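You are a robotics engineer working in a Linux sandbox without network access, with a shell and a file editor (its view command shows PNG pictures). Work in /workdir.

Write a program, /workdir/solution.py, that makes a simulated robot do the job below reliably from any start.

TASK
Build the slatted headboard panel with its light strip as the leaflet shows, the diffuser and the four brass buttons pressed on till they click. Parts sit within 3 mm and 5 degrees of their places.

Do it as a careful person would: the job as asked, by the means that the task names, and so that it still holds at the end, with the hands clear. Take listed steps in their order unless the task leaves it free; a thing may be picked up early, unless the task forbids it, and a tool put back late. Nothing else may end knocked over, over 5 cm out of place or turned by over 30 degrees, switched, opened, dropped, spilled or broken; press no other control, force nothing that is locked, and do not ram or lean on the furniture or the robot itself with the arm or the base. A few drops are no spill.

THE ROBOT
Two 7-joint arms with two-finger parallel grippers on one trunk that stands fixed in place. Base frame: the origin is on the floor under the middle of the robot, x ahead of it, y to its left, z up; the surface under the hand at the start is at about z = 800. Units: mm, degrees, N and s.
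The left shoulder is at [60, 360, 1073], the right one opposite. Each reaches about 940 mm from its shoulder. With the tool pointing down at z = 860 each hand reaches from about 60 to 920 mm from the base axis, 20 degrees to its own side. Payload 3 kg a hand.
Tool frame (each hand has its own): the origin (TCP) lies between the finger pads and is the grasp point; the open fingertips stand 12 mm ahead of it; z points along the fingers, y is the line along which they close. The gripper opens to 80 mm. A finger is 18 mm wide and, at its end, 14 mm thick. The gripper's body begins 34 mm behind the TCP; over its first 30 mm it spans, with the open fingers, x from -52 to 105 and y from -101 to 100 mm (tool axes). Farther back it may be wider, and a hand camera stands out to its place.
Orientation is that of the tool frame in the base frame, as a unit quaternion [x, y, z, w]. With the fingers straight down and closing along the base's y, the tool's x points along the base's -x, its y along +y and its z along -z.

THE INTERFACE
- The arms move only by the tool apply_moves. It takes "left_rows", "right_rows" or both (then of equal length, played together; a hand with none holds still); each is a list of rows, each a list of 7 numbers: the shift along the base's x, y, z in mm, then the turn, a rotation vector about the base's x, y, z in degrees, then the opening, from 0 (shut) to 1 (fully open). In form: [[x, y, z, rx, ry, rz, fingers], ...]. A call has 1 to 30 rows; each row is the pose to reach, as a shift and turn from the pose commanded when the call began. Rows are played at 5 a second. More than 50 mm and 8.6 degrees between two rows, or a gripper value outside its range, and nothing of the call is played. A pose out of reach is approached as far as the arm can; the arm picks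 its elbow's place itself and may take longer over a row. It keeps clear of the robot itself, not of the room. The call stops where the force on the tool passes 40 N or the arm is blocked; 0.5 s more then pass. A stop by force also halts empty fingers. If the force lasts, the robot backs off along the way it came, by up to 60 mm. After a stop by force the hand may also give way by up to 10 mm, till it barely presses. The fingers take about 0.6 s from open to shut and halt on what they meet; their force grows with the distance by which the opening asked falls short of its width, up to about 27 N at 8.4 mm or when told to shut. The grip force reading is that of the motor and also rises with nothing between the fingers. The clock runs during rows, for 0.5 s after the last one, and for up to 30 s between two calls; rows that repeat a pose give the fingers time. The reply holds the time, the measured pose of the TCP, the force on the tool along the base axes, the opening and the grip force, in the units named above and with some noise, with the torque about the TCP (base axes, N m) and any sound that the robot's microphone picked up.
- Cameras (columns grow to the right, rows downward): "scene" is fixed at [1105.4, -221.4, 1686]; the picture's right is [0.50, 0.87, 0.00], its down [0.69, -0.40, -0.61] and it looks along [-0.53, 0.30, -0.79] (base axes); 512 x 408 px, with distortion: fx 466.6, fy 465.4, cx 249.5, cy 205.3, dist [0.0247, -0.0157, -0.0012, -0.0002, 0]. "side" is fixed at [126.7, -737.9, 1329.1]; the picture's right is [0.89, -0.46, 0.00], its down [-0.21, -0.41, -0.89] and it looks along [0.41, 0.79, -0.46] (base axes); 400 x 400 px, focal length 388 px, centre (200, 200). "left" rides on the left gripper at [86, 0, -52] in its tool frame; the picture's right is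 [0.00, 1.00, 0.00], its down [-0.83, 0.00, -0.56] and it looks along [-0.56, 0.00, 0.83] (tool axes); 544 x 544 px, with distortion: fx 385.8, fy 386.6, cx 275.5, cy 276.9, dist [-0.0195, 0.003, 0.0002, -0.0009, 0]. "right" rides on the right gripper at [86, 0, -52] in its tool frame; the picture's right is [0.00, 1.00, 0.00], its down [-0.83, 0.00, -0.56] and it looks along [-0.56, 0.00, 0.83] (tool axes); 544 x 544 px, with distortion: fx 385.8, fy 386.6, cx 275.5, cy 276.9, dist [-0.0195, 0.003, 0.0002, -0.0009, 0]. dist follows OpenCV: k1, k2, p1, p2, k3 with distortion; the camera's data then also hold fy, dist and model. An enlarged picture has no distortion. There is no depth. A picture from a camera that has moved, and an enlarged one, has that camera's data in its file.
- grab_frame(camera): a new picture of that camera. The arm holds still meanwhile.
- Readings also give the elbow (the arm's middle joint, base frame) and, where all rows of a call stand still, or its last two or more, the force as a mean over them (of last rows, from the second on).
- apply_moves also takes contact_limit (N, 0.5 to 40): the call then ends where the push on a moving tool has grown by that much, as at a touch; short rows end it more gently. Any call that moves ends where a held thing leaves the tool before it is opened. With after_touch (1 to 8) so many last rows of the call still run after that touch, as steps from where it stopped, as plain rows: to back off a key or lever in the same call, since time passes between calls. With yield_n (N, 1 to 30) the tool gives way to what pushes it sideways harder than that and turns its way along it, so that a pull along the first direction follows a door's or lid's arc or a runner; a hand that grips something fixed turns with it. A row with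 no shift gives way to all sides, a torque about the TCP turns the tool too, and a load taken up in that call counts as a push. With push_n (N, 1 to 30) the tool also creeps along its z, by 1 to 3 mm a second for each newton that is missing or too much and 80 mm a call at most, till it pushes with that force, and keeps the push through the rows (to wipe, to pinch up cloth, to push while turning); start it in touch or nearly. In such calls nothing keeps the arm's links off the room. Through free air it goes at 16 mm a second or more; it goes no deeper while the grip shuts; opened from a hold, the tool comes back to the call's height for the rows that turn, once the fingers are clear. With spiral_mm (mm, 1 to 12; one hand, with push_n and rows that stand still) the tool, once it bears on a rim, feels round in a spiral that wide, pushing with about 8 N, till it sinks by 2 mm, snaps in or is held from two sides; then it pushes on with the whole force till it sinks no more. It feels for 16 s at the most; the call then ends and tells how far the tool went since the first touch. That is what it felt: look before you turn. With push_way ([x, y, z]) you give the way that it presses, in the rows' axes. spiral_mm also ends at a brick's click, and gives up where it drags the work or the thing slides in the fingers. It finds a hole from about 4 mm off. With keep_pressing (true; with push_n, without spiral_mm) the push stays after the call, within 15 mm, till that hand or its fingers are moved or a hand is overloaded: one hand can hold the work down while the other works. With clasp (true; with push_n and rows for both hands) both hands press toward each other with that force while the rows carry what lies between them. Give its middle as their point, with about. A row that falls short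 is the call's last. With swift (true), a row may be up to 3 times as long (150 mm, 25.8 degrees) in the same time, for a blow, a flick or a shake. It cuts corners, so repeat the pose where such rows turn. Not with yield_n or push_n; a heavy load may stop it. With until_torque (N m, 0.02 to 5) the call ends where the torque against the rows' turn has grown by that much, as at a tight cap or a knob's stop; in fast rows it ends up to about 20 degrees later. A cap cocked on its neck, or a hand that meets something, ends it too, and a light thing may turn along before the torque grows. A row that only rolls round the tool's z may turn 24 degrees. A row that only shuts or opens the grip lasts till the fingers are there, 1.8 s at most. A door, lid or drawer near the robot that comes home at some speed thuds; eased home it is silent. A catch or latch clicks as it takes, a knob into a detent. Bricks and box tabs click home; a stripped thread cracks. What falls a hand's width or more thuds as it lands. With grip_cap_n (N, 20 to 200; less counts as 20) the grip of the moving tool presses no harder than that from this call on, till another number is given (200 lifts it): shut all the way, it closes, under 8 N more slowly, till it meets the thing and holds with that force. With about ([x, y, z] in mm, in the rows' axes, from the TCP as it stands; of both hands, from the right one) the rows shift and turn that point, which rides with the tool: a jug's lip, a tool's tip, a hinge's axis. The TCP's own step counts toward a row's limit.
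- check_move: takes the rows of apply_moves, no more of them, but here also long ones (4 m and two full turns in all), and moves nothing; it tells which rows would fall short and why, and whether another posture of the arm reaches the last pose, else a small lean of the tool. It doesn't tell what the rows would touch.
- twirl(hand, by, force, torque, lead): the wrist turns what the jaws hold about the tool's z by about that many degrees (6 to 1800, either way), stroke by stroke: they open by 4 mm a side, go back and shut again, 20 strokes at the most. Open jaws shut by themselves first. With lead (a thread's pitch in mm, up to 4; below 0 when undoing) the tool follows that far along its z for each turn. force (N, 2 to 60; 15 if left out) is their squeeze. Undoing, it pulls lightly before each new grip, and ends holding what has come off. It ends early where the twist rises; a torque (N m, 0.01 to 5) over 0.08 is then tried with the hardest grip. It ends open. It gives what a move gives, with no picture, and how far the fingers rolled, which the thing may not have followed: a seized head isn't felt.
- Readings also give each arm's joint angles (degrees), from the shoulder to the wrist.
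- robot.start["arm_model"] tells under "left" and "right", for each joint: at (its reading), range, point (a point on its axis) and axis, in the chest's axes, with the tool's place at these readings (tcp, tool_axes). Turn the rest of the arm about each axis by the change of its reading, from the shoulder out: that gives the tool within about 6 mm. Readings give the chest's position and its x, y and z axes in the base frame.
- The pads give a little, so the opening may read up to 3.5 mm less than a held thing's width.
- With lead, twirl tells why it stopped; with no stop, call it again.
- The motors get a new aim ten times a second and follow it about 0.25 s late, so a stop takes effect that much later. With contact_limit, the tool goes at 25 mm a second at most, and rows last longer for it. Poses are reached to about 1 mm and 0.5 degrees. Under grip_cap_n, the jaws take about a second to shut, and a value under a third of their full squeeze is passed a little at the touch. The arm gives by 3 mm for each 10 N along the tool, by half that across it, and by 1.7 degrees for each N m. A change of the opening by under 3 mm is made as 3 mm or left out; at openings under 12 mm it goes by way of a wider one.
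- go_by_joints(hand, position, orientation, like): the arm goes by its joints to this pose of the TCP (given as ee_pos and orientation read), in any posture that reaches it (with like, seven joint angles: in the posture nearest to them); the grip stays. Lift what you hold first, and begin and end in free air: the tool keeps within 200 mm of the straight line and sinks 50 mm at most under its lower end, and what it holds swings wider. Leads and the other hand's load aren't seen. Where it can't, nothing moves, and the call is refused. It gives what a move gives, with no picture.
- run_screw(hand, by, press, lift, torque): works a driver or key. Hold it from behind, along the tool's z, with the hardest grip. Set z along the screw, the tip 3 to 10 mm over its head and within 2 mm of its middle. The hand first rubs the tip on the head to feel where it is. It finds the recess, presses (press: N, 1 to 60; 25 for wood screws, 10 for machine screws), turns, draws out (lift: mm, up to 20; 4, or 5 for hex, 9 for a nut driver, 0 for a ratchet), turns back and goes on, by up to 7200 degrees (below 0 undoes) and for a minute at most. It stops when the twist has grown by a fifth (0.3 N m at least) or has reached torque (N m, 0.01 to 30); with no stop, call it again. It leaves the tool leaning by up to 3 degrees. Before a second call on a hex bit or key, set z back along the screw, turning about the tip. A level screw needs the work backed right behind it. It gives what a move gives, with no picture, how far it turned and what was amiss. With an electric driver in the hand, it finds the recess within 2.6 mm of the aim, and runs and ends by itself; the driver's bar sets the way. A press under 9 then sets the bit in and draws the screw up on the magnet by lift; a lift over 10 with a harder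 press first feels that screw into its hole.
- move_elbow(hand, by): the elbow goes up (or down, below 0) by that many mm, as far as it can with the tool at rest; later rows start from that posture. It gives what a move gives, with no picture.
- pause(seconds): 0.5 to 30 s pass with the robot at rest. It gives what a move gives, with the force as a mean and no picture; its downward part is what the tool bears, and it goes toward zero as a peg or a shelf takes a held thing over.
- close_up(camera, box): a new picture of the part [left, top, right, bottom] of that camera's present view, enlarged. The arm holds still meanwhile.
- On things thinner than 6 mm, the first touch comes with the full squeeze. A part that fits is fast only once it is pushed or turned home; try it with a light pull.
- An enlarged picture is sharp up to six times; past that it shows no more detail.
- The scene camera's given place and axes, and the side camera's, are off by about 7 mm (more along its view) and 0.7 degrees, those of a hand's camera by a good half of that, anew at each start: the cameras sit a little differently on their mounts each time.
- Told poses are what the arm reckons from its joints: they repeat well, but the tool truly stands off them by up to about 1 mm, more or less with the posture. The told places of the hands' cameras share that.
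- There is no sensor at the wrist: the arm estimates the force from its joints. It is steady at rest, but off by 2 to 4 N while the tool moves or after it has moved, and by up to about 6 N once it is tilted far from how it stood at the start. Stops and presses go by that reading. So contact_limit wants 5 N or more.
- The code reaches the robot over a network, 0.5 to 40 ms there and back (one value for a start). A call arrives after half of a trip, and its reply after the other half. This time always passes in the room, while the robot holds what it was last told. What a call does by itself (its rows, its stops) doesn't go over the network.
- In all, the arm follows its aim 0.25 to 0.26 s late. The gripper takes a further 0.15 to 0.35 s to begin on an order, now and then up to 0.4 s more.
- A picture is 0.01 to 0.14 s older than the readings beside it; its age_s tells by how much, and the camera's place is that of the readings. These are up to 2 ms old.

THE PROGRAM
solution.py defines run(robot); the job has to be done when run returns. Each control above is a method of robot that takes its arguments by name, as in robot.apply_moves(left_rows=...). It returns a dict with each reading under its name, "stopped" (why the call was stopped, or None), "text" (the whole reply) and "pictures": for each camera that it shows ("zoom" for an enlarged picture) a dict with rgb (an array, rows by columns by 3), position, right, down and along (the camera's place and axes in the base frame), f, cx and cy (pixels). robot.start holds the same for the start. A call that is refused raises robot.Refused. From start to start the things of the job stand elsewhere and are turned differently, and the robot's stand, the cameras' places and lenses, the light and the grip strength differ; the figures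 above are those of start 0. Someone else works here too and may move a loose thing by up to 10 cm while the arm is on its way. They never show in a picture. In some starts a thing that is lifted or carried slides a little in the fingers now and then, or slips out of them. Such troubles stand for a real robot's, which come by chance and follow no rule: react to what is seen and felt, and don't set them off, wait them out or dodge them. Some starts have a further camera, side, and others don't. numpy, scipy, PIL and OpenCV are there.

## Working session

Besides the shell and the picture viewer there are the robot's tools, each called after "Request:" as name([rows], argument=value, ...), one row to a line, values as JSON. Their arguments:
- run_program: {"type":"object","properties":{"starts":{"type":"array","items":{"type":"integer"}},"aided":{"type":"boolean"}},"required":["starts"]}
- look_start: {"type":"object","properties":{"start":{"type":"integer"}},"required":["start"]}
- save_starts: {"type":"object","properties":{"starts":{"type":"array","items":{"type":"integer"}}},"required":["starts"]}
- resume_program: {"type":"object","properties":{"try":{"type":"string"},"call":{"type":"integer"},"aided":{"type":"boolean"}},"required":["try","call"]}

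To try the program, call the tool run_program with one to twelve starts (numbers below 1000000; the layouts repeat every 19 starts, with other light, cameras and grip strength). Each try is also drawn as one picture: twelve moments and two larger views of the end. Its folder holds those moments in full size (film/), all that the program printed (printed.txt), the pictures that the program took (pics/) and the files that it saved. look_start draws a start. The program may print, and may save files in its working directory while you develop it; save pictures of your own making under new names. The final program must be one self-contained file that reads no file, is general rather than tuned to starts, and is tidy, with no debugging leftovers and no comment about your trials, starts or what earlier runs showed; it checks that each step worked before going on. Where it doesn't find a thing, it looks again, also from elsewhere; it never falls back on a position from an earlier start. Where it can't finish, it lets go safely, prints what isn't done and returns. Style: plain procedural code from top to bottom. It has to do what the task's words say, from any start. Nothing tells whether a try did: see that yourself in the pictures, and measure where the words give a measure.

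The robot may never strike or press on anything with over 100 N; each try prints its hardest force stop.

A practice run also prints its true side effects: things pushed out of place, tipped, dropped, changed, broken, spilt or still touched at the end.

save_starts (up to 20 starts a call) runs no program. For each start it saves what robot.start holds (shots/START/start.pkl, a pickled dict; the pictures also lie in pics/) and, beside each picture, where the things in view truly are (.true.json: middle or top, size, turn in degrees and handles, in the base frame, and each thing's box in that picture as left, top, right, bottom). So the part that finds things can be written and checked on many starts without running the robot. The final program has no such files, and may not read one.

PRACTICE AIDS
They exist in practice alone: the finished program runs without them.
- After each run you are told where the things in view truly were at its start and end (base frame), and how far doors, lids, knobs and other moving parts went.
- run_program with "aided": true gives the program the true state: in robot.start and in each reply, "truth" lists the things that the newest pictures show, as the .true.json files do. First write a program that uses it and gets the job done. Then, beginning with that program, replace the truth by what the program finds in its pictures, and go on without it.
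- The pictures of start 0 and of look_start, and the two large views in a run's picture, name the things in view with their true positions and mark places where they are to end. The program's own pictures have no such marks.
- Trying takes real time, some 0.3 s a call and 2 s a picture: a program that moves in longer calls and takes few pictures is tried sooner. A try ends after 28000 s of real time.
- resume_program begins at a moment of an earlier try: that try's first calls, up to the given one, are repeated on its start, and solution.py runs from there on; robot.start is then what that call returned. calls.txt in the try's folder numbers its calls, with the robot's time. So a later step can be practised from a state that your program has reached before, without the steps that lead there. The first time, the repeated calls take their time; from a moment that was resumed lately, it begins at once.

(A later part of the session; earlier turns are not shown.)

```bash
cd /workdir; cat src/g_arm.py src/h_survey.py
```

```text
# ---------------------------------------------------------------- moving the arms

DOWN = turn(y=180)
CAMERA_PLACE = np.array([86.0, 0.0, -52.0])
CAMERA_ANGLE = 34.2
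FINGER_POINTS = skin(finger_boxes(0)[:4], 3)
BODY_POINTS = np.vstack([
    skin([box(-21, 21, -101, 101, -46, -34), box(-52, -28, -18, 18, -60, -46), box(70, 106, -16, 16, -66, -42)], 7),
    skin([box(-32, 32, -103, 103, -110, -56), box(0, 110, -16, 16, -95, -66)], 14),
    *[circle(0, 0, z, 56, 20)[:, :3] for z in range(-280, -119, 20)]])
WRIST_POINTS = np.vstack([circle(0, 0, z, np.sqrt(62 ** 2 - z ** 2))[:, :3] for z in (-60, -45, -25, 0, 30)])
# A route is (level, shift along x at its start, in its middle, at its end).
DETOURS = ((0, 0, 0), (0, -90, 0), (0, 70, 0), (-80, 0, 0), (0, 0, -80), (-80, 0, -80), (0, -180, 0))
ROUTES = sorted(((level, *shifts) for level in (0, 70, 100, 140, 200, 260, 330) for shifts in DETOURS),
                key=lambda route: 1.5 * max(route[0], 50) + sum(map(abs, route[1:])))


def reading(hand, name):
    return STATE['reply'][f'{hand}_{name}']


def tool_pose(hand):
    pose = shift(*reading(hand, 'ee_pos'))
    pose[:3, :3] = Rotation.from_quat(reading(hand, 'orientation')).as_matrix()
    return STATE['frame'][hand] @ pose


def in_base(hand, pose):
    return inverse(STATE['frame'][hand]) @ pose


def from_shoulder(hand, point):
    return point - apply(STATE['frame'][hand], [60, 360 * SIDE[hand], 1073])


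def lean_and_yaw(hand, tool):
    """The tool's lean from straight down, its yaw as the wrist has to take it, and the wrist's middle yaw."""
    axis = np.cross([0, 0, -1], tool[:3, 2])
    lean = axis / max(length(axis), 1e-9) * np.degrees(np.arctan2(length(axis), -tool[2, 2]))
    middle = heading(from_shoulder(hand, tool[:3, 3] - 207 * tool[:3, 2])) - 45 * SIDE[hand]
    yaw = heading((turn(*-lean) @ tool @ DOWN)[:, 0])
    return lean, middle + (yaw - middle + 180) % 360 - 180, middle


def wrist_and_forearm(hand, tool):
    """Roughly where the wrist lies from the shoulder, and how the forearm points, with the elbow up."""
    approach = tool[:3, 2]
    forearm = flange = from_shoulder(hand, tool[:3, 3] - 207 * approach)
    for _ in range(3):
        outward = forearm - (forearm @ approach) * approach
        wrist = flange - 88 * outward / length(outward)
        span = length(wrist)
        up = np.array([0, 0, 1]) - wrist[2] * wrist / span ** 2
        bend = np.arccos(np.clip((span ** 2 + 393 ** 2 - 327 ** 2) / (2 * span * 393), -1, 1)) + np.radians(12)
        forearm = np.cos(bend) * wrist / span - np.sin(bend) * up / length(up)
    return wrist, forearm


def reach(hand, tool):
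    """Roughly by how many mm the pose lies inside what the arm reaches."""
    wrist, forearm = wrist_and_forearm(hand, tool)
    _, yaw, middle = lean_and_yaw(hand, tool)
    return min(length(wrist) - 213, 715 - length(wrist), 3 * (160 - abs(yaw - middle)),
               3 * np.degrees(np.arccos(forearm @ tool[:3, 2])))


def between(hand, start, waypoints, step=45.0):
    """The poses of the rows that lead through these waypoints."""
    poses = []
    for goal in waypoints:
        (lean_a, yaw_a, _), (lean_b, yaw_b, _) = lean_and_yaw(hand, start), lean_and_yaw(hand, goal)
        swing = abs(yaw_b - yaw_a) + length(lean_b - lean_a)
        count = int(np.ceil(max(apart(start, goal)[0] / step, swing / 8, 0.01)))
        for done in np.arange(1, count + 1) / count:
            poses.append(shift(*(start + done * (goal - start))[:3, 3]) @ turn(*(lean_a + done * (lean_b - lean_a)))
                         @ turn(z=yaw_a + done * (yaw_b - yaw_a)) @ DOWN)
        start = goal
    return poses


def play(hand, poses, **options):
    """Sends one call of rows, and counts the clicks heard."""
    start = in_base(hand, STATE['aim'][hand])
    rows = [[*(pose - start)[:3, 3], *turn_vector(pose @ inverse(start)), STATE['opening'][hand] / 80]
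            for pose in (in_base(hand, pose) for pose in poses)]
    STATE['reply'] = STATE['robot'].apply_moves(**{f'{hand}_rows': np.array(rows).tolist()}, **options)
    STATE['aim'][hand] = poses[-1]
    STATE['clicks'] += any(news.startswith('heard') and ('snap' in news or 'click' in news)
                           for news in STATE['reply']['text'].splitlines())
    dbg_reply(hand, options)  #DBG


def move(hand, waypoints, step=45.0, **options):
    """Moves along straight lines. Returns whether the hand got to the end; if not, it rests where it got to."""
    poses = between(hand, STATE['aim'][hand], waypoints, step)
    poses.append(poses[-1])
    for first in range(0, len(poses), 30):
        play(hand, poses[first:first + 30], **options)
        aim = STATE['aim'][hand]
        if not STATE['reply']['stopped'] and not options and max(apart(tool_pose(hand), aim)) > 1.2:
            play(hand, [aim] * 3)
        distance, angle = apart(tool_pose(hand), aim)
        if STATE['reply']['stopped'] or distance > 4 or angle > 3:
            if not options or not STATE['reply']['stopped']: dbg('SHORT', hand, aim[:3, 3].round(), distance, angle, dbg_text(), reading(hand, 'joint angles'), reach(hand, aim))  #DBG
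            if not STATE['reply']['stopped']:
                play(hand, (between(hand, aim, [tool_pose(hand)]) + [tool_pose(hand)] * 2)[:30])
            STATE['aim'][hand] = tool_pose(hand)
            return False
        if not options:
            miss = inverse(aim) @ tool_pose(hand)
            STATE['aim'][hand] = aim @ twist((1 if distance > 1.5 else 0.4) * np.r_[miss[:3, 3], turn_vector(miss)])
    return True


def set_fingers(hand, opening):
    STATE['opening'][hand] = opening
    play(hand, [STATE['aim'][hand]] * 2)


def obstacles(without=()):
    """Relief maps of everything on the bench: one for the fingers, and a wider one for the rest of the hand."""
    parts = [part for part in STATE['parts'] if not any(part is other for other in without)]
    heights = np.maximum(relief(STATE['fixed'] + STATE['screens'][:1] + parts), STATE['clutter'])
    return cv2.dilate(heights, np.ones((3, 3))), cv2.dilate(heights, np.ones((7, 7)))


def overhang_gap(points):
    """How far the points stay from the noses of the drill and the glue gun, less a margin."""
    gaps = [np.inf]
    for nose in STATE['screens'][1:]:
        x, y, z = apply(inverse(nose['pose']), points).T
        for _, _, radius, foot, top in SHAPES[nose['kind']]['posts']:
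            gaps.append(np.max([np.hypot(x, y) - radius, foot - z, z - top], 0).min())
    return min(gaps) - 12


def clearance(maps, hand, tool, gap, load=()):
    """How far the fingers, the hand, the wrist and the points of the load stay from what is on the bench."""
    finger = FINGER_POINTS + [0, gap / 2, 0]
    fingers = apply(tool, np.vstack([finger, finger * [1, -1, 1]]))
    wrist = wrist_and_forearm(hand, tool)[0] - from_shoulder(hand, np.zeros(3))
    rest = np.vstack([apply(tool, np.vstack([BODY_POINTS, *load])), wrist + WRIST_POINTS])
    above = min((points[:, 2] - heights[cells(points)]).min() for points, heights in zip((fingers, rest), maps))
    return min(above, overhang_gap(np.vstack([fingers[::5], rest])))


def raised(pose, level):
    return shift(z=max(level - pose[2, 3], 0)) @ pose


def route(hand, goal, part):
    """The waypoints of a low and short way to the goal that is clear and in reach, or None."""
    start, maps, gap = STATE['aim'][hand], obstacles([part]), max(STATE['opening'][hand], reading(hand, 'finger_gap'))
    load = [apply(part['hold'], skin(SHAPES[part['kind']]['boxes'], 8))] if part else []
    wanted = min(18, *(clearance(maps, hand, pose, gap, load) - 1 for pose in (start, goal)))
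    best, best_fault = None, 10 * max(wanted, 3)
    for level, back_out, detour, come_in in ROUTES:
        if 0 < level < min(start[2, 3], goal[2, 3]):
            continue
        leave, arrive = shift(x=back_out) @ start, shift(x=come_in) @ goal
        a, b = raised(leave, level), raised(arrive, level)
        straight = between(hand, a, [b], 20)
        ways = [leave, a] + [shift(x=detour) @ straight[len(straight) // 2]] * (detour != 0) + [b, arrive, goal]
        ways = [way for way, last in zip(ways, [start] + ways) if max(apart(way, last)) > 1e-3] or [goal]
        poses = between(hand, start, ways, 20)
        fault = shortfall = max(0, *(3 - reach(hand, pose) for pose in poses))
        for pose in poses:
            if fault < best_fault:
                fault = max(fault, shortfall + 10 * (wanted - clearance(maps, hand, pose, gap, load)))
        if fault == 0:
            return ways
        if fault < best_fault:
            best, best_fault = ways, fault
    dbg('POOR ROUTE', hand, best_fault, start[:3, 3].round(), goal[:3, 3].round())  #DBG
    return best


def unwind(hand, part):
    """Brings the shoulder's joints back to their middle where the arm has wound itself round them."""
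    if abs(reading(hand, 'joint angles')[2]) < 50:
        return
    x, y, z = STATE['aim'][hand][:3, 3]
    level = shift(min(x, 20), y, max(z, 130)) @ turn(z=lean_and_yaw(hand, STATE['aim'][hand])[1]) @ DOWN
    ways = route(hand, level, part) or route(hand, raised(STATE['aim'][hand], 130), part)
    if not ways or not move(hand, ways):
        return
    joints, aside = reading(hand, 'joint angles'), shift(y=150 * SIDE[hand]) @ STATE['aim'][hand]
    for goal in [STATE['aim'][hand]] + [aside] * (len(route(hand, aside, part) or ()) == 1):
        pose, swing = in_base(hand, goal), -SIDE[hand] * float(heading(from_shoulder(hand, goal[:3, 3])))
        with suppress(STATE['robot'].Refused):
            STATE['reply'] = STATE['robot'].go_by_joints(
                hand=hand, position=pose[:3, 3].tolist(), like=[swing, 10, 0, joints[3], 0, joints[5], joints[6]],
                orientation=Rotation.from_matrix(pose[:3, :3]).as_quat().tolist())
            break
    dbg('UNWIND', hand, goal is aside, joints, reading(hand, 'joint angles'))  #DBG
    STATE['aim'][hand] = tool_pose(hand)


def travel(hand, goal, part=None):
    """Takes the hand, and the part in it, to the goal. Returns whether it got there."""
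    for _ in range(2):
        unwind(hand, part)
        ways = route(hand, goal, part)
        if ways and move(hand, ways):
            return True
        if not ways or STATE['reply']['stopped']:
            break
    return False


def park(hand):
    """Takes the hand out of the way, to its own side."""
    goal = STATE['frame'][hand] @ shift(330, 640 * SIDE[hand], 1180) @ turn(z=20 * SIDE[hand]) @ DOWN
    if apart(STATE['aim'][hand], goal)[0] > 20 and not travel(hand, goal):
        move(hand, [raised(STATE['aim'][hand], goal[2, 3]), goal])


def take_turn(hand):
    """Only one hand works over the bench at a time."""
    park(other_hand(hand))
    STATE['hand'] = hand


def other_hand(hand):
    return HANDS[hand == HANDS[0]]


# ---------------------------------------------------------------- looking

def snap(hand):
    STATE['reply'] = {**STATE['reply'], **STATE['robot'].grab_frame(camera=hand)}
    return make_view(hand, STATE['reply']['pictures'][hand], tool_pose(hand), reading(hand, 'finger_gap'))


def view_pose(point, distance, yaw, tilt):
    """The tool's pose for a look at the point, which then lies a little above the picture's middle."""
    attitude = turn(z=yaw) @ turn(y=CAMERA_ANGLE - tilt - 6) @ DOWN
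    sight = apply(turn(z=yaw) @ turn(y=-tilt), [0, 0, -1])
    return shift(*(point - distance * sight - apply(attitude, CAMERA_PLACE))) @ attitude


def find_viewpoint(hand, point, distance, yaw, tilt, maps):
    """The pose nearest to the wanted look that is clear, in reach and not screened."""
    changes = lattice((0, 40, 90), (0, -20, 20, -40, 40, -70, 70), (0, -10, 10, -20, 20, -32))
    for farther, swing, nod in changes[np.argsort(abs(changes) @ [0.3, 0.7, 1], kind='stable')]:
        tool = view_pose(point, distance + farther, yaw + swing, tilt + nod)
        eye = apply(tool, CAMERA_PLACE)
        screened = any(behind(np.array([point]), eye, screen['pose'], SHAPES[screen['kind']]['boxes'], 4)[0]
                       for screen in STATE['screens'] if point[2] < 100)
        if not screened and reach(hand, tool) > 25 and clearance(maps, hand, tool, 80) > 25:
            return tool
    return None


def look(hand, point, looks):
    """Pictures of the point; each look is (distance, swing from the arm's own direction, tilt)."""
    take_turn(hand)
    STATE['opening'][hand] = 80
    views, maps, point = [], obstacles(), np.array(point, float)
    goals = [find_viewpoint(hand, point, distance, heading(from_shoulder(hand, point)) + swing, tilt, maps)
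             for distance, swing, tilt in looks]
    goals = [goal for goal in goals if goal is not None]
    while goals:
        yaw = lean_and_yaw(hand, STATE['aim'][hand])[1]
        if travel(hand, goals.pop(int(np.argmin([abs(lean_and_yaw(hand, goal)[1] - yaw) for goal in goals])))):
            views.append(snap(hand))
    return views


def looking_hand(point):
    """The hand that is at work, unless the point lies much better for the other one."""
    spans = {hand: length(from_shoulder(hand, point)[:2]) for hand in HANDS}
    hand = STATE['hand']
    return hand if spans[hand] < max(800, spans[other_hand(hand)]) else other_hand(hand)


# ---------------------------------------------------------------- getting to know the bench

ZONES = ((20, 350), (10, -340), (-90, 0))
FAR_ZONES = ((-110, 470), (170, 430), (-110, -480), (140, -450), (90, 120), (90, -120), (-130, 200), (-130, -200))


def change_frame(hand, panel):
    """From now on this hand's poses are given in the frame of the panel."""
    STATE['frame'][hand] = inverse(panel) @ STATE['frame'][hand]
    STATE['aim'][hand] = inverse(panel) @ STATE['aim'][hand]


def in_frame(view, panel):
    return {**view, **{key: inverse(panel) @ view[key] for key in ('told', 'eye', 'tool')}}


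def find_panel():
    """Looks for the panel from high above. Returns the view that shows it, or None."""
    for hand, y in (('left', 80), ('right', -80), ('left', 300), ('right', -300)):
        take_turn(hand)
        middle = np.array([530, y, 800 - TABLE_LEVEL])
        move(hand, [view_pose(middle, 500, 0, 8)])
        view = snap(hand)
        panel = spot_panel(view, middle)
        if panel is not None:
            panel = fit_pose([view], 'panel', panel, (4, 4, 0, 0, 0, 2))
            if clarity([view], 'panel', panel) > 0.4:
                for each in HANDS:
                    change_frame(each, panel)
                return in_frame(view, panel)
    return None


def measure_screen(views, screen, spread, leads=((0, 0),)):
    """Fits something tall, starting at each of these shifts from where it is thought to be."""
    kind = screen['kind']
    poses = [search_pose(views, kind, shift(*lead) @ screen['pose'], spread) for lead in leads]
    poses = [fit_pose(views, kind, pose, np.divide(spread, 3)) for pose in poses]
    screen['pose'] = max(poses, key=lambda pose: share(support(views, kind, pose)[0]))
    dbg(screen['kind'], screen['pose'][:3, 3], heading(screen['pose'][:, 0]), share(support(views, kind, screen['pose'])[0]))  #DBG


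def calibrate_hand(hand):
    for distance in (330, 370):
        views = look(hand, (0, 0, 0), [(distance, -65, 25), (distance, 0, 38), (distance, 65, 25)])
        across = np.cross([0, 0, 1], from_shoulder(hand, np.zeros(3)))
        for way in (-90, 90):
            views += look(hand, way * across / length(across), [(distance + 60, 0, 5)])
        panel = calibrate(hand, views, np.eye(4))
        if panel is not None:
            dbg('calibrated', hand, len(views), STATE['dbg'][0][:12], np.median(abs(STATE['dbg'][1])))  #DBG
            STATE['tint'][hand] = board_colour([in_frame(view, panel) for view in views])
            change_frame(hand, panel)
            return True
    return False


def stereo_heights(views, points):
    """How high the marks and edges over these points lie that two views show alike; elsewhere, the table's level."""
    baseline = (views[0]['eye'] - views[-1]['eye'])[:3, 3] * [1, 1, 0]
    step, levels, matches = baseline / (length(baseline) + 1e-9), np.arange(TABLE_LEVEL, 80, 2), []
    for level in levels:
        spots = points * [1, 1, 0] + [0, 0, level]
        a, b = (np.log((sample(view['image'], project(view, spots - step)) + 8)
                       / (sample(view['image'], project(view, spots + step)) + 8)) for view in (views[0], views[-1]))
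        matches.append(2 * cv2.blur((a * b).sum(2), (5, 5)) / (cv2.blur((a * a + b * b).sum(2), (5, 5)) + 0.008))
    heights = levels[np.argmax(matches, 0)]
    rivals = np.where(abs(levels[:, None, None] - heights) > 9, matches, 0).max(0)
    distinct = np.max(matches, 0) > np.maximum(rivals + 0.2, 0.65)
    return cv2.erode(np.where(distinct, heights, TABLE_LEVEL), np.ones((2, 2)))


def note_clutter(views, middle, half):
    """Whatever else stands on the table counts as an obstacle: what stands out clearly, and what is faint but big."""
    unlike, known = np.inf, STATE['screens'] + STATE['parts']
    for view, rise in product(views, (2, 14)):
        image, points, seen = top_view(view, (*middle, TABLE_LEVEL + rise), half, CELL, known)
        shades, beside = shade_of(view, cv2.blur(image, (3, 3))), on_bench(points) & (off_board(points) > 4)
        change = length((shades - np.median(shades[seen & beside], 0)) / (0.7, 0.055, 0.09))
        unlike = np.minimum(unlike, np.where(seen, change, np.inf) * np.where(beside, 1, np.nan))
    heights, free = stereo_heights(views, points), np.isfinite(unlike)
    for limit, least, lowest in ((2.2, 5, TABLE_LEVEL), (0.9, 9, TABLE_LEVEL + 24)):
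        odd = cv2.morphologyEx((free & (unlike > limit)).astype(np.uint8), cv2.MORPH_OPEN, np.ones((least, least)))
        free &= odd == 0
        for contour in cv2.findContours(odd, cv2.RETR_EXTERNAL, cv2.CHAIN_APPROX_SIMPLE)[0]:
            patch = cv2.fillConvexPoly(np.zeros_like(odd), cv2.convexHull(contour), 1)
            width = 2 * CELL * cv2.distanceTransform(patch, cv2.DIST_L2, 3).max()
            likely = np.sort(heights[(patch > 0) & (heights > lowest) & (heights < TABLE_LEVEL + 1.8 * width)])
            np.maximum.at(STATE['clutter'], cells(points[patch > 0]), max([*likely[-5:-4], TABLE_LEVEL]))


def is_known(part):
    return any(part is other for other in STATE['parts'])


def is_doubtful(part):
    """A part that lies askew on the panel never shows very clearly."""
    return part['clarity'] < (0.52 if over_panel(part['pose'][:3, 3]) else 0.6)


def unclutter(part):
    """Takes a part out of the map of the clutter."""
    row, column = cells(part['pose'][:3, 3])
    if abs(STATE['clutter'][row, column] - part['pose'][2, 3] - 10) < 12:
        cv2.floodFill(STATE['clutter'], None, (int(column), int(row)), TABLE_LEVEL)
    size = SHAPES[part['kind']]['size'] / 2 + 3
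    around = apply(part['pose'], lattice(*[np.arange(-half, half, 1.3) for half in size[:2]], [0]))
    STATE['clutter'][cells(around[on_bench(around)])] = TABLE_LEVEL


def note_part(part):
    """Adds a part to those known. Of each kind only the likeliest are kept."""
    STATE['parts'].append(part)
    same = sorted(parts_of(part['kind']), key=lambda other: -other['clarity'] - other['placed'])
    for extra in same[WANTED[part['kind']]:]:
        forget(extra)
    if is_known(part) and not is_doubtful(part):
        unclutter(part)


def forget(part):
    STATE['parts'] = [other for other in STATE['parts'] if other is not part]


def parts_of(kind):
    return [part for part in STATE['parts'] if part['kind'] == kind]


def loose_parts():
    return [part for part in STATE['parts'] if not part['placed']]


def neighbours(part):
    return STATE['fixed'][:1] + STATE['screens'] + [other for other in STATE['parts'] if other is not part]


def refit(views, part, up=(0, 0, 1)):
    """Fits a part from where it was last seen. Returns the pose, and how clearly each edge sample shows."""
    kind, rise = part['kind'], abs(up @ part['pose'][:3, :3])
    views, others = edge_views(kind, views), neighbours(part)
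    pose = fit_pose(views, kind, part['pose'], np.r_[1.5 - 1.1 * rise, (0.4 + 0.3 * rise) * (kind != 'button')], others)
    return pose, support(views, kind, pose, others)[0]


def take_stock(views, middle, half):
    """Checks the known parts against the views and looks for the missing and doubtful ones. Returns those found."""
    for part in loose_parts():
        values = refit(views, part)[1]
        if len(values) > 25 and values.mean() < 0.35:
            part['clarity'] = min(part['clarity'], values.mean())
    sure = [part for part in STATE['parts'] if part['placed'] or part['clarity'] > SURE]
    kinds = [kind for kind in WANTED if sum(part['kind'] == kind for part in sure) < WANTED[kind]]
    hints = [part for part in loose_parts() if part['clarity'] <= SURE and part['kind'] != 'button']
    found = find_bars(views, kinds, middle, half, sure, hints)
    if 'button' in kinds:
        found += find_buttons(views, middle, half, sure + found)
    for part in found:
        rivals = [other for other in loose_parts() if overlap(part, other) > 0.3]
        if all(other['clarity'] < part['clarity'] for other in rivals):
            for other in rivals:
                part['misses'] = other['misses']
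                forget(other)
            note_part(part)
    dbg_save('stock', views=[view['call'] for view in views], middle=middle, half=half, sure=sure, kinds=kinds, hints=hints, found=found)  #DBG
    return [part for part in found if is_known(part)]


def scan(middle, distance=450):
    """Looks over a zone of the bench and notes the parts there. Returns the views."""
    middle = np.array([*middle, BOARD_LEVEL], float)
    hand = min(HANDS, key=lambda hand: length(from_shoulder(hand, middle)) - 150 * (hand == STATE['hand']))
    views = look(hand, middle, [(distance, -35, 16), (distance, 35, 16)])
    take_stock(views, middle, 0.62 * distance)
    dbg_parts('scan')  #DBG
    return views


def survey():
    """Finds the panel, calibrates both hands on it and takes stock of the parts. Returns whether that worked."""
    for hand in HANDS:
        move(hand, [raised(STATE['aim'][hand], 1200)])
    view = find_panel()
    if view is None:
        return False
    STATE['fixed'] = [make_thing('panel', np.eye(4)), make_thing('jig', np.eye(4))]
    for zone in KEEP_OUT:
        rows, columns = cells(np.array(zone))
        STATE['clutter'][rows[0]:rows[1] + 1, columns[0]:columns[1] + 1] = 400
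    STATE['screens'] = leaflet, *noses = [make_thing('leaflet', shift(158, 0, TABLE_LEVEL)),
                                          make_thing('drill', shift(180, 380, 180) @ turn(y=90)),
                                          make_thing('glue gun', shift(110, -550, 100) @ turn(z=-60) @ turn(y=90))]
    measure_screen([view], leaflet, (7, 10, 0, 0, 0, 2.5), lattice(range(-15, 46, 15), range(-100, 101, 20)))
    for hand, zone, nose in zip(HANDS, ZONES, noses):
        if not calibrate_hand(hand):
            return False
        views = look(hand, apply(nose['pose'], [0, 0, 60]), [(300, -35, 30), (300, 35, 30)])
        measure_screen(views, nose, (4, 15, 20, 2, 0, 0))
        views = scan(zone)
        if views:
            note_clutter(views, np.add(zone, (80, 0)), 260)
    measure_screen(scan(ZONES[2]), leaflet, (5, 7, 0, 0, 0, 1.5), lattice((-12, 0, 12), (-15, 0, 15)))
    return True


def inspect(part):
    """Takes a close look at a loose part. Returns the part as freshly measured, or None where it is gone."""
    kind, size = part['kind'], SHAPES[part['kind']]['size'][0]
    distance = max(1.15 * size + 60, 170)
    for _ in range(2):
        place = part['pose'][:3, 3]
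        views = look(looking_hand(place), place, [(distance, -35, 26), (distance, 35, 26)])
        for other in loose_parts():
            if other['kind'] == kind and length(other['pose'][:3, 3] - place) < 30:
                other['clarity'] = min(other['clarity'], DOUBTFUL)
        found = [other for other in take_stock(views, place, size / 2 + 100) if other['kind'] == kind]
        forget(part)
        if not found:
            dbg('GONE', kind, place)  #DBG
            return None
        part = min(found, key=lambda other: length(other['pose'][:3, 3] - place) - 150 * other['clarity'])
        dbg_part('inspect', part)  #DBG
        if len(views) == 2 and length(part['pose'][:3, 3] - place) < 40:
            break
    return part


def look_for(kind, place):
    """Looks for a part that has gone missing about this place, and on the panel, where it would be in the way."""
    for middle, distance in ((place[:2], 300), ((0, 0), 360), (place[:2], 450)):
        if sum(part['placed'] or part['clarity'] > 0.55 for part in parts_of(kind)) < WANTED[kind]:
            scan(middle, distance)


def locate(kind, seat):
    """A loose part of this kind, freshly measured, or None. A doubtful one is taken only after a search of the bench."""
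    zones = [None] + [(zone, 450) for zone in ZONES] + [(zone, 320) for zone in FAR_ZONES]
    for zone in zones:
        if zone:
            for other in loose_parts():  # it may have been taken for one of these
                if other['kind'] != kind and any({kind, other['kind']} <= set(family) for family in BAR_FAMILIES):
                    other['clarity'] = min(other['clarity'], SURE)
            scan(*zone)
        last = zone is zones[-1]
        for _ in range(WANTED[kind] + 1):
            loose = [part for part in loose_parts() if part['kind'] == kind and (last or 'passed over' not in part)]
            if not loose:
                break
            known = min(loose, key=lambda part: awkwardness(part, seat))
            part = inspect(known)
            if part is None:
                look_for(kind, known['pose'][:3, 3])
            elif last or part['misses'] or not is_doubtful(part):
                unclutter(part)
                return part
            else:
                dbg('PASSED OVER')  #DBG
                part['passed over'] = True
    return None


def awkwardness(part, seat):
    """Parts that lie on the panel come first, and doubtful ones last."""
    place = part['pose'][:3, 3]
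    return (length(place - seat[:3, 3]) - 2000 * over_panel(place)
            + 1000 * (part['clarity'] < 0.6) + 100 * len(part['misses']))
```

```bash
cd /workdir; cat src/i_plan.py src/j_handle.py
```

```text
# ---------------------------------------------------------------- choosing a grasp
# For each kind: how deep the fingers reach down its sides, and how far from its middle toward the
# camera they take it (so that the camera sees an end or a hole); the better choices come first.

GRASPS = {
    'batten': ((17, 13, 9), (18, -18)),
    'channel': ((12, 8), (8, 20, 0, 35, -20)),
    'strip': ((4.5,), (0, 15, 28, -12)),
    'diffuser': ((7,), (8, 18, 30, 0)),
    'oak slat': ((12, 7), (8, 20, 0, 35, 50, -20)),
    'walnut slat': ((12, 7), (8, 20, 0, 35, 50, -20)),
    'rail': ((12,), (40,)),
    'button': ((11, 8), (0,)),
}
HOVER = 45
DOME_GAP = 13
PITCHES = (0, 12, -12, 24, 36)
TIPPING_PITCHES = (48, 42, 36, -30, -25, -20)
SIDEWAYS = np.array([(0, 1, 0), (0, -1, 0), (1, 0, 0), (-1, 0, 0)])
SPARE_SPOTS = lattice((-165, -100, -30, 40), (0, -120, 120, -230, 230, -300, 300, -370, 370), (0, 90))


def is_upright(kind, pose):
    return tilt_of(pose) < (22 if kind == 'button' else 45)


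def lean_of(kind, pose):
    """How far a bar is rolled off its side, where that is too far for the hand to follow; else 0."""
    frame = stance(kind, pose)[0]
    roll = np.degrees(np.arctan2(frame[2, 1], frame[2, 2]))
    return roll if kind != 'button' and abs(roll) > 18 else 0.0


def grasp_frame(part):
    """The part's frame with z upward and y across the jaws, and its size along those axes."""
    kind, pose = part['kind'], part['pose']
    if kind == 'button':
        yaw = heading(pose[:, 2]) * (abs(pose[2, 2]) <= 0.92)
        return shift(*pose[:3, 3]) @ turn(z=yaw), np.array([18, 18, 15 + 3 * length(pose[:2, 2])])
    (frame, size), upright = stance(kind, pose), turn(x=-lean_of(kind, pose))
    if kind == 'rail' and tilt_of(pose) > 162:  # its lip is out of the fingers' way
        return frame @ shift(y=5), size - [0, 10, 0]
    return frame @ upright, abs(upright[:3, :3]) @ size


def grasp_pose(frame, size, yaw, offset, depth, pitch):
    """With a pitch above 0 the camera's side of the hand is raised."""
    tip = 12 * np.cos(np.radians(pitch)) + 9 * abs(np.sin(np.radians(pitch)))
    return frame @ turn(z=yaw) @ shift(pitch / 12 - offset, 0, size[2] / 2 + tip - depth) @ turn(y=pitch) @ DOWN


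def grasps(part, depths, offsets, pitches):
    """The grasps that are clear and in reach, the best first."""
    frame, size = grasp_frame(part)
    maps, found = obstacles([part]), []
    any_way_round = part['kind'] == 'button' and abs(part['pose'][2, 2]) > 0.92
    for yaw, offset, depth, pitch in lattice(range(0, 360, 10 if any_way_round else 180), offsets, depths, pitches):
        if part['kind'] == 'button' and depth < 7 + abs(pitch) / 12:  # the pads would meet only its dome
            continue
        tool = grasp_pose(frame, size, yaw, offset, depth, pitch)
        misses = sum(distance < 8 and angle < 25 for distance, angle in (apart(tool, miss) for miss in part['misses']))
        for hand in HANDS:
            margin = min(reach(hand, tool), reach(hand, shift(z=HOVER) @ tool))
            if margin < 10 or clearance(maps, hand, shift(z=HOVER) @ tool, 60) < 4:
                continue
            rooms = [(min(clearance(maps, hand, tool, size[1] + leeway), 2), leeway) for leeway in (16, 9, 4)]
            room, leeway = max(rooms, key=lambda pair: pair[0] + pair[1] / 40)
            cost = (12 * (2 - room) + (16 - leeway) / 2 + 2 * offsets.index(offset) + 8 * depths.index(depth)
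                    + abs(pitch) / 2 + max(0, 50 - margin) / 4 + 6 * (hand != STATE['hand']) + 10 * misses)
            if room > 0:
                found.append({'hand': hand, 'tool': tool, 'up': np.array([0, 0, 1]), 'width': size[1], 'leeway': leeway,
                              'hold': inverse(tool) @ part['pose'], 'cost': cost})
    return sorted(found, key=lambda grasp: grasp['cost'])


def equal_poses(kind, pose):
    """The poses in which a part looks the same."""
    yaws = {'rail': (0,), 'button': range(0, 360, 15)}.get(kind, (0, 180))
    return [pose @ turn(z=yaw) for yaw in yaws]


def best_goal(hand, hold, goals, width, maps):
    """Of these poses for a held part, the one that suits the arm best, and its cost; None where none will do."""
    best, best_cost, yaw_now = None, np.inf, lean_and_yaw(hand, STATE['aim'][hand])[1]
    for goal in goals:
        tool = goal @ inverse(hold)
        margin = min(reach(hand, tool), reach(hand, shift(z=50) @ tool))
        _, yaw, middle = lean_and_yaw(hand, tool)
        cost = max(0, 50 - margin) / 4 + abs(yaw - middle) / 60 + abs(yaw - yaw_now) / 200
        if margin >= 10 and cost < best_cost and clearance(maps, hand, tool, width + 4) > 0.5:
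            best, best_cost = goal, cost
    return best, best_cost


def seat_maps(part):
    """What is in the way at a part's seat. The fingers just fit between the slats, so these are left out."""
    placed = [other for other in STATE['parts'] if other['placed']]
    return obstacles([part] + [other for other in placed if other['kind'] not in ('batten', 'button')])


def plan_seating(part, seat):
    """The cheapest grasp with which one hand brings the part straight to its seat, or None."""
    kind, maps, best = part['kind'], seat_maps(part), None
    for grasp in grasps(part, *GRASPS[kind], PITCHES):
        if best and grasp['cost'] >= best['cost']:
            break
        cost = grasp['cost'] + best_goal(grasp['hand'], grasp['hold'], equal_poses(kind, seat), grasp['width'], maps)[1]
        if cost < (best['cost'] if best else np.inf):
            best = {**grasp, 'cost': cost}
    return best


def plan_pick(part, seat):
    """The grasp for seating the part, else one for turning it over or for taking it to a better place. May be None."""
    kind, (_, size) = part['kind'], grasp_frame(part)
    offsets = tuple(dict.fromkeys(way * min(span, size[0] / 2 - 9) for span in (18, 54, 90, 126) for way in (1, -1)))
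    if is_upright(kind, part['pose']) and not lean_of(kind, part['pose']):
        options = [plan_seating(part, seat)]
        if options[0] is None:
            depths = GRASPS[kind][0]
            options = grasps(part, depths, offsets, PITCHES + (-24,)) or grasps(part, depths[:1], offsets, (42, 48))
    elif kind == 'button':
        options = grasps(part, (size[2] - 2, size[2] - 5, size[2] - 7), offsets, TIPPING_PITCHES + (0,))
        options.sort(key=lambda grasp: grasp['cost']
                     + 3 * min(tilt_of(turn(y=pitch) @ DOWN @ grasp['hold']) for pitch in (-25, 48)))
    else:
        depths = (0.62 * size[2], (0.5 if lean_of(kind, part['pose']) else 0.35) * size[2])
        options = (grasps(part, depths, (66 if size[0] == 160 else 54,), (0, 12))
                   or grasps(part, depths, offsets, PITCHES + (-24,)))
    return options[0] if options else None


def supposing(part, pose, plan, seat):
    """What this way of planning gives if the part lay in that pose."""
    kept, part['pose'] = part['pose'], pose
    grasp = plan(part, seat)
    part['pose'] = kept
    return grasp


def find_blocker(part, seat):
    """A loose neighbour without which the part is much easier to take, and that can itself be taken; or None."""
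    known, points = STATE['parts'], apply(part['pose'], skin(SHAPES[part['kind']]['boxes'], 20))
    grasp = plan_pick(part, seat)
    for other in loose_parts():
        gap = (abs(apply(inverse(other['pose']), points)) - SHAPES[other['kind']]['size'] / 2).max(1).min()
        if other is not part and gap < 100 and len(other['misses']) < 2:
            forget(other)
            freed = plan_pick(part, seat)
            STATE['parts'] = known
            if freed and (grasp is None or freed['cost'] < grasp['cost'] - 5) and plan_pick(other, seat):
                return other
    return None


def fingertip_poses(points, maps, gap=0):
    """The hands, with their poses, that can set their fingertips on one of these points."""
    tools = [shift(*point) @ turn(z=yaw) @ shift(z=12) @ DOWN for point in points for yaw in range(0, 360, 15)]
    return [(hand, tool) for hand in HANDS for tool in tools
            if reach(hand, tool) > 15 and clearance(maps, hand, tool, gap) > 0]


def slide_options(part, maps):
    """Ways of shifting a part along the bench: the fingertips' poses, the direction, and whether it is drawn.

    A button goes with its dome between the fingers. A bar is pushed from behind, or else drawn by its top.
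    """
    frame, size = grasp_frame(part)
    directions = [turn(z=yaw)[:3, 0] for yaw in range(0, 360, 15)]
    if part['kind'] == 'button':
        touches = fingertip_poses(apply(frame, [(0, 0, size[2] / 2 - 2)]), maps, DOME_GAP)
        return [([touch for touch in touches if abs(touch[1][:3, 1] @ way) > 0.95], way, True) for way in directions]
    options = []
    for way in SIDEWAYS:
        point = apply(frame, [0, 0, max(size[2] / 2 - 9, 3 - size[2] / 2)] - way * (size / 2 + 18))
        options.append((fingertip_poses([point], maps), frame[:3, :3] @ way * [1, 1, 0], False))
    touches = fingertip_poses(apply(frame, lattice((0, -0.25, 0.25), (0, -0.25, 0.25), [0.5]) * size), maps)
    return options + [(touches, way, True) for way in directions]


def plan_slide(part, seat):
    """Hand, pose, opening, way and manner for shifting the part to where it can be taken, or None."""
    (frame, size), maps, gap = grasp_frame(part), obstacles([part]), DOME_GAP * (part['kind'] == 'button')
    sole = apply(frame, lattice(np.linspace(-1, 1, 21), (-1, 1), (-1,)) * (size / 2 - [4, 4, 0]))
    floor, best, best_cost = np.clip(maps[0][cells(sole)] - sole[:, 2], -3, 0), None, np.inf
    for (touches, direction, drawn), distance in product(slide_options(part, maps), (25, 50)):
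        way, steps = distance * direction, np.linspace(8, distance, 8)[:, None] * direction
        unevenness = abs(np.maximum(maps[0][cells(sole + steps[:, None])] - sole[:, 2], -3) - floor).max()
        if best_cost < 20 + 25 * drawn or unevenness > 2.5:
            continue
        touch = next(((hand, tool) for hand, tool in touches if reach(hand, shift(*way) @ tool) > 15
                      and all(clearance(maps, hand, shift(*step) @ tool, gap) > 0 for step in steps)), None)
        grasp = touch and supposing(part, shift(*way) @ part['pose'], plan_pick, seat)
        if grasp and grasp['cost'] + 25 * drawn < best_cost:
            best, best_cost = (*touch, gap, way, drawn), grasp['cost'] + 25 * drawn
    return best


def plan_nudge(part, seat):
    """The same for a push on the part's top edge: toward upright or the open, and after each miss another way."""
    (frame, size), maps = grasp_frame(part), obstacles([part])
    pushes = [(side, 28 * frame[:3, :3] @ side * [1, 1, 0]) for side in SIDEWAYS]
    pushes.sort(key=lambda push: push[1] @ part['pose'][:3, 2])
    if not lean_of(part['kind'], part['pose']):
        pushes.sort(key=lambda push: supposing(part, shift(*push[1]) @ part['pose'], plan_pick, seat) is None)
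    first = len(part['misses']) % len(pushes)
    for (side, way), depth in product(pushes[first:] + pushes[:first], (12, 9, 6, 3.5)):
        for hand, tool in fingertip_poses([apply(frame, [0, 0, size[2] / 2 - depth] - side * (size / 2 + 18))], maps):
            if all(clearance(maps, hand, shift(*done * way) @ tool, 0) > 0 for done in np.linspace(0.2, 1.15, 6)):
                return hand, tool, 0, way, False
    return None


def spare_places(part, seat):
    """Level poses on free patches of the board: first those from where the part can be seated, the nearest first."""
    heights, size, second_best = obstacles([part])[1], SHAPES[part['kind']]['size'], []
    around = lattice(*[np.arange(-half, half + 1, 4) for half in size[:2] / 2 + [14, 18]], [0])
    sole = lattice([-0.45, 0.45], [-1, 1], [0]) * size
    distances = length(SPARE_SPOTS[:, :2] - seat[:2, 3]) + 0.5 * length(SPARE_SPOTS[:, :2] - part['pose'][:2, 3])
    for other in loose_parts():
        if other['misses'] and other is not part:  # it needs the room
            distances += 5 * np.maximum(230 - length(SPARE_SPOTS[:, :2] - other['pose'][:2, 3]), 0)
    for x, y, yaw in SPARE_SPOTS[np.argsort(distances)]:
        place = shift(x, y, BOARD_LEVEL + size[2] / 2) @ turn(z=yaw)
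        if heights[cells(apply(place, around))].max() < BOARD_LEVEL + 1 and off_board(apply(place, sole)).max() < -8:
            for pose in (place, place @ turn(z=180))[:1 + (part['kind'] == 'rail')]:
                plan = supposing(part, pose, plan_seating, seat)
                if plan and plan['cost'] < 25:
                    yield pose
                else:
                    second_best.append(pose)
    yield from second_best


def resting_goals(part, place):
    """Groups of poses in which the held part could be set down at this place, the better groups first.

    A bar keeps the side up that is up in the hand. A button is tipped as far toward standing as the hand can.
    """
    kind, in_hand = part['kind'], DOWN @ part['hold']
    if kind != 'button':
        frame, size = stance(kind, in_hand)
        fingertips = apply(inverse(frame) @ DOWN, [(-9, 0, 12), (9, 0, 12)])[:, 2].min()
        level = shift(*place[:2, 3], BOARD_LEVEL + max(size[2] / 2, 1.5 - fingertips)) @ turn(z=heading(place[:, 0]))
        return [[pose @ inverse(frame) @ in_hand for pose in equal_poses(kind, level)]]
    spot, centred = shift(*place[:2, 3], BOARD_LEVEL + 12), shift(*-in_hand[:3, 3]) @ in_hand
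    attitudes = sorted((turn(y=pitch) @ centred for pitch in TIPPING_PITCHES + PITCHES), key=tilt_of)
    return [[spot @ turn(z=yaw) @ attitude for yaw in range(0, 360, 30)] for attitude in attitudes[:3]]


# ---------------------------------------------------------------- picking and setting down

def hold_spread(part, hold, creep, nod, slack):
    """A spread for a part in the jaws, in its own axes: it can slide and nod between the pads, and little else."""
    across = abs(hold[1, :3])
    spread = np.r_[creep * (1 - across) + slack * across, nod * across + slack * (1 - across)]
    return spread * (1, 1, 1, 1, 1, part['kind'] != 'button')


def is_held(hand, part):
    return 'width' in part and 2.5 < reading(hand, 'finger_gap') < part['width'] + 2.5


def squared(kind, hold, gap):
    """The hold of a bar once the pads have rolled it flat: onto its nearer side, unless the gap tells otherwise."""
    roll, size = heading(hold[1, 1:3]), SHAPES[kind]['size']
    quarter = min(range(-2, 3), key=lambda quarter: abs(roll - 90 * quarter) / 10 + abs(size[1 + quarter % 2] - gap))
    return hold @ turn(x=roll - 90 * quarter)


def back_off(hand, distance=40, way=(0, 0, 1)):
    move(hand, [shift(*np.multiply(way, distance)) @ STATE['aim'][hand]])


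def let_go(hand, part, leeway, way=(0, 0, 1)):
    set_fingers(hand, part.pop('width') + leeway)
    back_off(hand, 40, way)


def take(part, grasp):
    """Checks from close by that the part is still where it was, and grips it. Returns whether that worked."""
    kind, hand, up, width = part['kind'], grasp['hand'], grasp['up'], grasp['width']
    pose, values = refit([snap(hand)], part, up)
    dbg('pick', kind, hand, 'cost', grasp['cost'], 'leeway', grasp['leeway'], 'hold', grasp['hold'][:3, 3], 'pitch', tilt_of(DOWN @ grasp['hold']), 'fix', (inverse(part['pose']) @ pose)[:3, 3], apart(pose, part['pose'])[1], 'support', values.mean(), len(values))  #DBG
    if share(values) < 0.5:
        return False
    part['pose'], tool = pose, pose @ inverse(grasp['hold'])
    set_fingers(hand, width + grasp['leeway'])
    move(hand, [shift(*HOVER * up) @ tool])
    if move(hand, [tool], 5, contact_limit=10) or apart(tool_pose(hand), tool)[0] < 2:
        hold = inverse(tool_pose(hand)) @ pose
        hold[1, 3] = grasp['hold'][1, 3]
        dbg('  miss', (inverse(tool) @ tool_pose(hand))[:3, 3])  #DBG
        set_fingers(hand, 0)
        gap, leant = reading(hand, 'finger_gap'), kind != 'button' and abs(hold[1, :3]).max() < 0.96
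        dbg('  gap', gap, leant)  #DBG
        if (3 if leant else width - 4) < gap < width + 2.5:
            part.update(hold=squared(kind, hold, gap) if leant else hold, width=min(width, gap + 2))
            return True
        set_fingers(hand, width + grasp['leeway'])
    dbg('  TAKE FAILED', (inverse(tool) @ tool_pose(hand))[:3, 3])  #DBG
    back_off(hand, HOVER, up)
    return False


def lift(hand, part, height):
    """Raises the held part, at first with care. One that sticks is let go. Returns whether it is up and in the hand."""
    start = STATE['aim'][hand]
    if move(hand, [shift(z=14) @ start], 5, contact_limit=25) and is_held(hand, part):
        move(hand, [shift(z=max(height, 14)) @ start], 12)
    elif is_held(hand, part):
        dbg('  STUCK', (tool_pose(hand) - start)[:3, 3], reading(hand, 'force'))  #DBG
        move(hand, [start], 5, contact_limit=10)
        let_go(hand, part, 3.5)
        part['misses'].append(start)
        return False
    return still_held(hand, part)


def pick(part, grasp):
    """Lifts a part off the bench. Returns whether it is in the hand."""
    hand = grasp['hand']
    take_turn(hand)
    STATE['opening'][hand] = 60
    if not (travel(hand, shift(z=HOVER) @ grasp['tool']) and take(part, grasp)):
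        part['misses'].append(grasp['tool'])
        return False
    return lift(hand, part, HOVER)


def still_held(hand, part):
    """Keeps track of a carried part. One that has slipped out is looked for under the hand."""
    part['pose'] = tool_pose(hand) @ part['hold']
    if is_held(hand, part):
        return True
    dbg('LOST', part['kind'], part['pose'][:3, 3], reading(hand, 'finger_gap'))  #DBG
    let_go(hand, part, 20)
    forget(part)
    look_for(part['kind'], part['pose'][:3, 3])
    return False


def measure_hold(hand, part):
    """Looks how the part sits in the fingers. Returns the view, or None where it can't be made out."""
    kind, view = part['kind'], snap(hand)
    views, part['pose'] = edge_views(kind, [view]), view['tool'] @ part['hold']
    ends_seen = (~support(views, kind, part['pose'])[1]).sum() > 5
    pose, best = None, 0.5
    for creep, nod in ((1.2, 1), (3, 2)) if kind == 'button' else ((1.2, 1), (5, 5), (9, 10), (20, 2)):
        trial = search_pose(views, kind, part['pose'], hold_spread(part, part['hold'], creep, nod, 0.3))
        trial = fit_pose(views, kind, trial, hold_spread(part, part['hold'], 1.2, 1, 0.4))
        merit = clarity(views, kind, trial) if ends_seen else share(support(views, kind, trial)[0])
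        if merit > best:
            pose, best = trial, merit + (0.1 if kind == 'button' else 0.05)
        if best > 0.8:
            break
    dbg_hover(view, part, pose)  #DBG
    if pose is None:
        dbg('  HOLD NOT SEEN', merit)  #DBG
        return None
    if kind == 'button':  # one view tells little about the distance of so small a thing
        sight = (pose - view['eye'])[:3, 3]
        pose = shift(*0.85 * sight * (sight @ (part['pose'] - pose)[:3, 3]) / (sight @ sight)) @ pose
    dbg('  hold change', (inverse(part['pose']) @ pose)[:3, 3], turn_vector(inverse(part['pose']) @ pose), 'merit', best - 0.05, creep)  #DBG
    part['pose'], part['hold'] = pose, inverse(view['tool']) @ pose
    return view


def carry(hand, part, goal):
    """Brings the held part to this pose in free air. Returns whether it is there."""
    arrived = travel(hand, goal @ inverse(part['hold']), part)
    return still_held(hand, part) and arrived


def height_over(hand, part, goal):
    part['pose'] = tool_pose(hand) @ part['hold']
    return part['pose'][2, 3] - goal[2, 3]


def lower(hand, part, goal, force):
    """Lowers the held part till it bears. Returns how high above the goal it stays."""
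    move(hand, [shift(z=-1.5) @ goal @ inverse(part['hold'])], 2.5, contact_limit=force)
    dbg('  lowered', (tool_pose(hand) @ part['hold'] - goal)[:3, 3], reading(hand, 'force'), bool(STATE['reply']['stopped']))  #DBG
    return height_over(hand, part, goal)


def set_down(hand, part, goal):
    """Sets the held part down on the board. Returns whether it got there."""
    if not carry(hand, part, shift(z=35) @ goal):
        return False
    if part['kind'] != 'button':
        measure_hold(hand, part)
    lower(hand, part, goal, 8)
    if not still_held(hand, part):
        return False
    let_go(hand, part, 12)
    return True


def put_aside(hand, part, seat):
    """Sets the held part down on a free patch of the board, or else right under the hand."""
    maps, width = obstacles([part]), part['width'] + 8
    for place in islice(spare_places(part, seat), 12):
        goals = (best_goal(hand, part['hold'], group, width, maps)[0] for group in resting_goals(part, place))
        goal = next((goal for goal in goals if goal is not None), None)
        if goal is not None: dbg('aside', part['kind'], goal[:3, 3], tilt_of(goal))  #DBG
        if goal is not None and (set_down(hand, part, goal) or not is_held(hand, part)):
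            return
    dbg('NO SPARE PLACE')  #DBG
    move(hand, [shift(z=TABLE_LEVEL - part['pose'][2, 3]) @ STATE['aim'][hand]], 4, contact_limit=7)
    part['pose'] = tool_pose(hand) @ part['hold']
    let_go(hand, part, 12)


def touch_down(hand, tool, gap=0):
    """Brings the fingertips down to just over this pose. Returns whether they got near it."""
    take_turn(hand)
    STATE['opening'][hand] = gap
    if not travel(hand, shift(z=30) @ tool):
        return False
    set_fingers(hand, gap)
    move(hand, [shift(z=8) @ tool], 5, contact_limit=9)
    return True


def slide(hand, tool, gap, way, drawn):
    """Shifts a part along the bench, drawn with a push on its top or pushed from behind. Returns the fingers' way."""
    travelled = np.zeros(2)
    if touch_down(hand, tool, gap):
        if move(hand, [shift(z=-4 * drawn) @ tool], 1.5, contact_limit=6) or drawn:
            start = shift(z=-drawn * (1.5 if gap else 3.5)) @ STATE['aim'][hand]
            dbg('SLIDE', way, drawn, 'touch', tool_pose(hand)[2, 3] - tool[2, 3], reading(hand, 'force'))  #DBG
            move(hand, [start, shift(*1.15 * way) @ start], 3, contact_limit=22 if drawn else 10)
            dbg('  slid', (tool_pose(hand) - tool)[:3, 3], reading(hand, 'force'))  #DBG
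            travelled = (tool_pose(hand) - tool)[:2, 3]
        back_off(hand, 30)
    return travelled


def move_aside(part, seat):
    """Takes a part that is in the way to a free patch of the board."""
    grasp = plan_pick(part, seat)
    if grasp and pick(part, grasp):
        put_aside(grasp['hand'], part, seat)


def make_room(part, seat):
    """For a part that the fingers can't get round: takes a neighbour away, slides it into the open, or nudges it."""
    blocker = find_blocker(part, seat)
    plan = not blocker and plan_slide(part, seat)
    nudge = not blocker and not plan and plan_nudge(part, seat)
    dbg('MAKE ROOM', part['kind'], blocker and blocker['kind'], plan and plan[3], nudge and nudge[3])  #DBG
    part['misses'].append(part['pose'])
    if plan:
        part.update(pose=shift(*slide(*plan)) @ part['pose'], misses=[])
    elif nudge:
        slide(*nudge)
    elif blocker:
        blocker['misses'].append(blocker['pose'])
        blocker = inspect(blocker)
        if blocker:
            move_aside(blocker, seat)


def hand_over(giver, part):
    """Passes a bar to the other hand, which takes it a quarter turn further round. Returns whether that worked."""
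    taker, kind, in_hand = other_hand(giver), part['kind'], DOWN @ part['hold']
    meeting = shift(*apply(STATE['frame'][giver], [440, 0, 0])[:2], 140)
    sides = {hand: meeting @ turn(x=-45 * SIDE[hand]) for hand in HANDS}
    roll, size = inverse(stance(kind, in_hand)[0]) @ in_hand, stance(kind, in_hand)[1][[0, 2, 1]]
    up = sides[taker][:3, 2]
    goals = [sides[giver] @ turn(z=yaw) @ roll for yaw in (0, 180)]
    goal = max(goals, key=lambda pose: (pose[:3, 2] - 0.1 * pose[:3, 1]) @ up)
    if not carry(giver, part, goal) or measure_hold(giver, part) is None:
        return False
    given = apply(inverse(meeting), STATE['aim'][giver][:3, 3])[0]
    tool = grasp_pose(sides[taker], size, 180 * (given < 0), 108 - abs(given), min(10.5, 0.45 * size[2]), 0)
    tool = part['pose'] @ inverse(goal) @ tool
    grasp = {'hand': taker, 'up': up, 'width': size[1], 'leeway': 18, 'hold': inverse(tool) @ part['pose'], 'cost': 0}
    STATE['opening'][taker], given_part = 60, dict(part)
    near = travel(taker, shift(*200 * up) @ tool) and move(taker, [shift(*HOVER * up) @ tool], 25)
    passed = near and take(part, grasp)
    if passed:
        let_go(giver, given_part, 18, sides[giver][:3, 2])
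    keeper, idle = (taker, giver) if passed else (giver, taker)
    back_off(idle, 160, sides[idle][:3, 2])
    take_turn(keeper)
    return still_held(keeper, part) and passed
```

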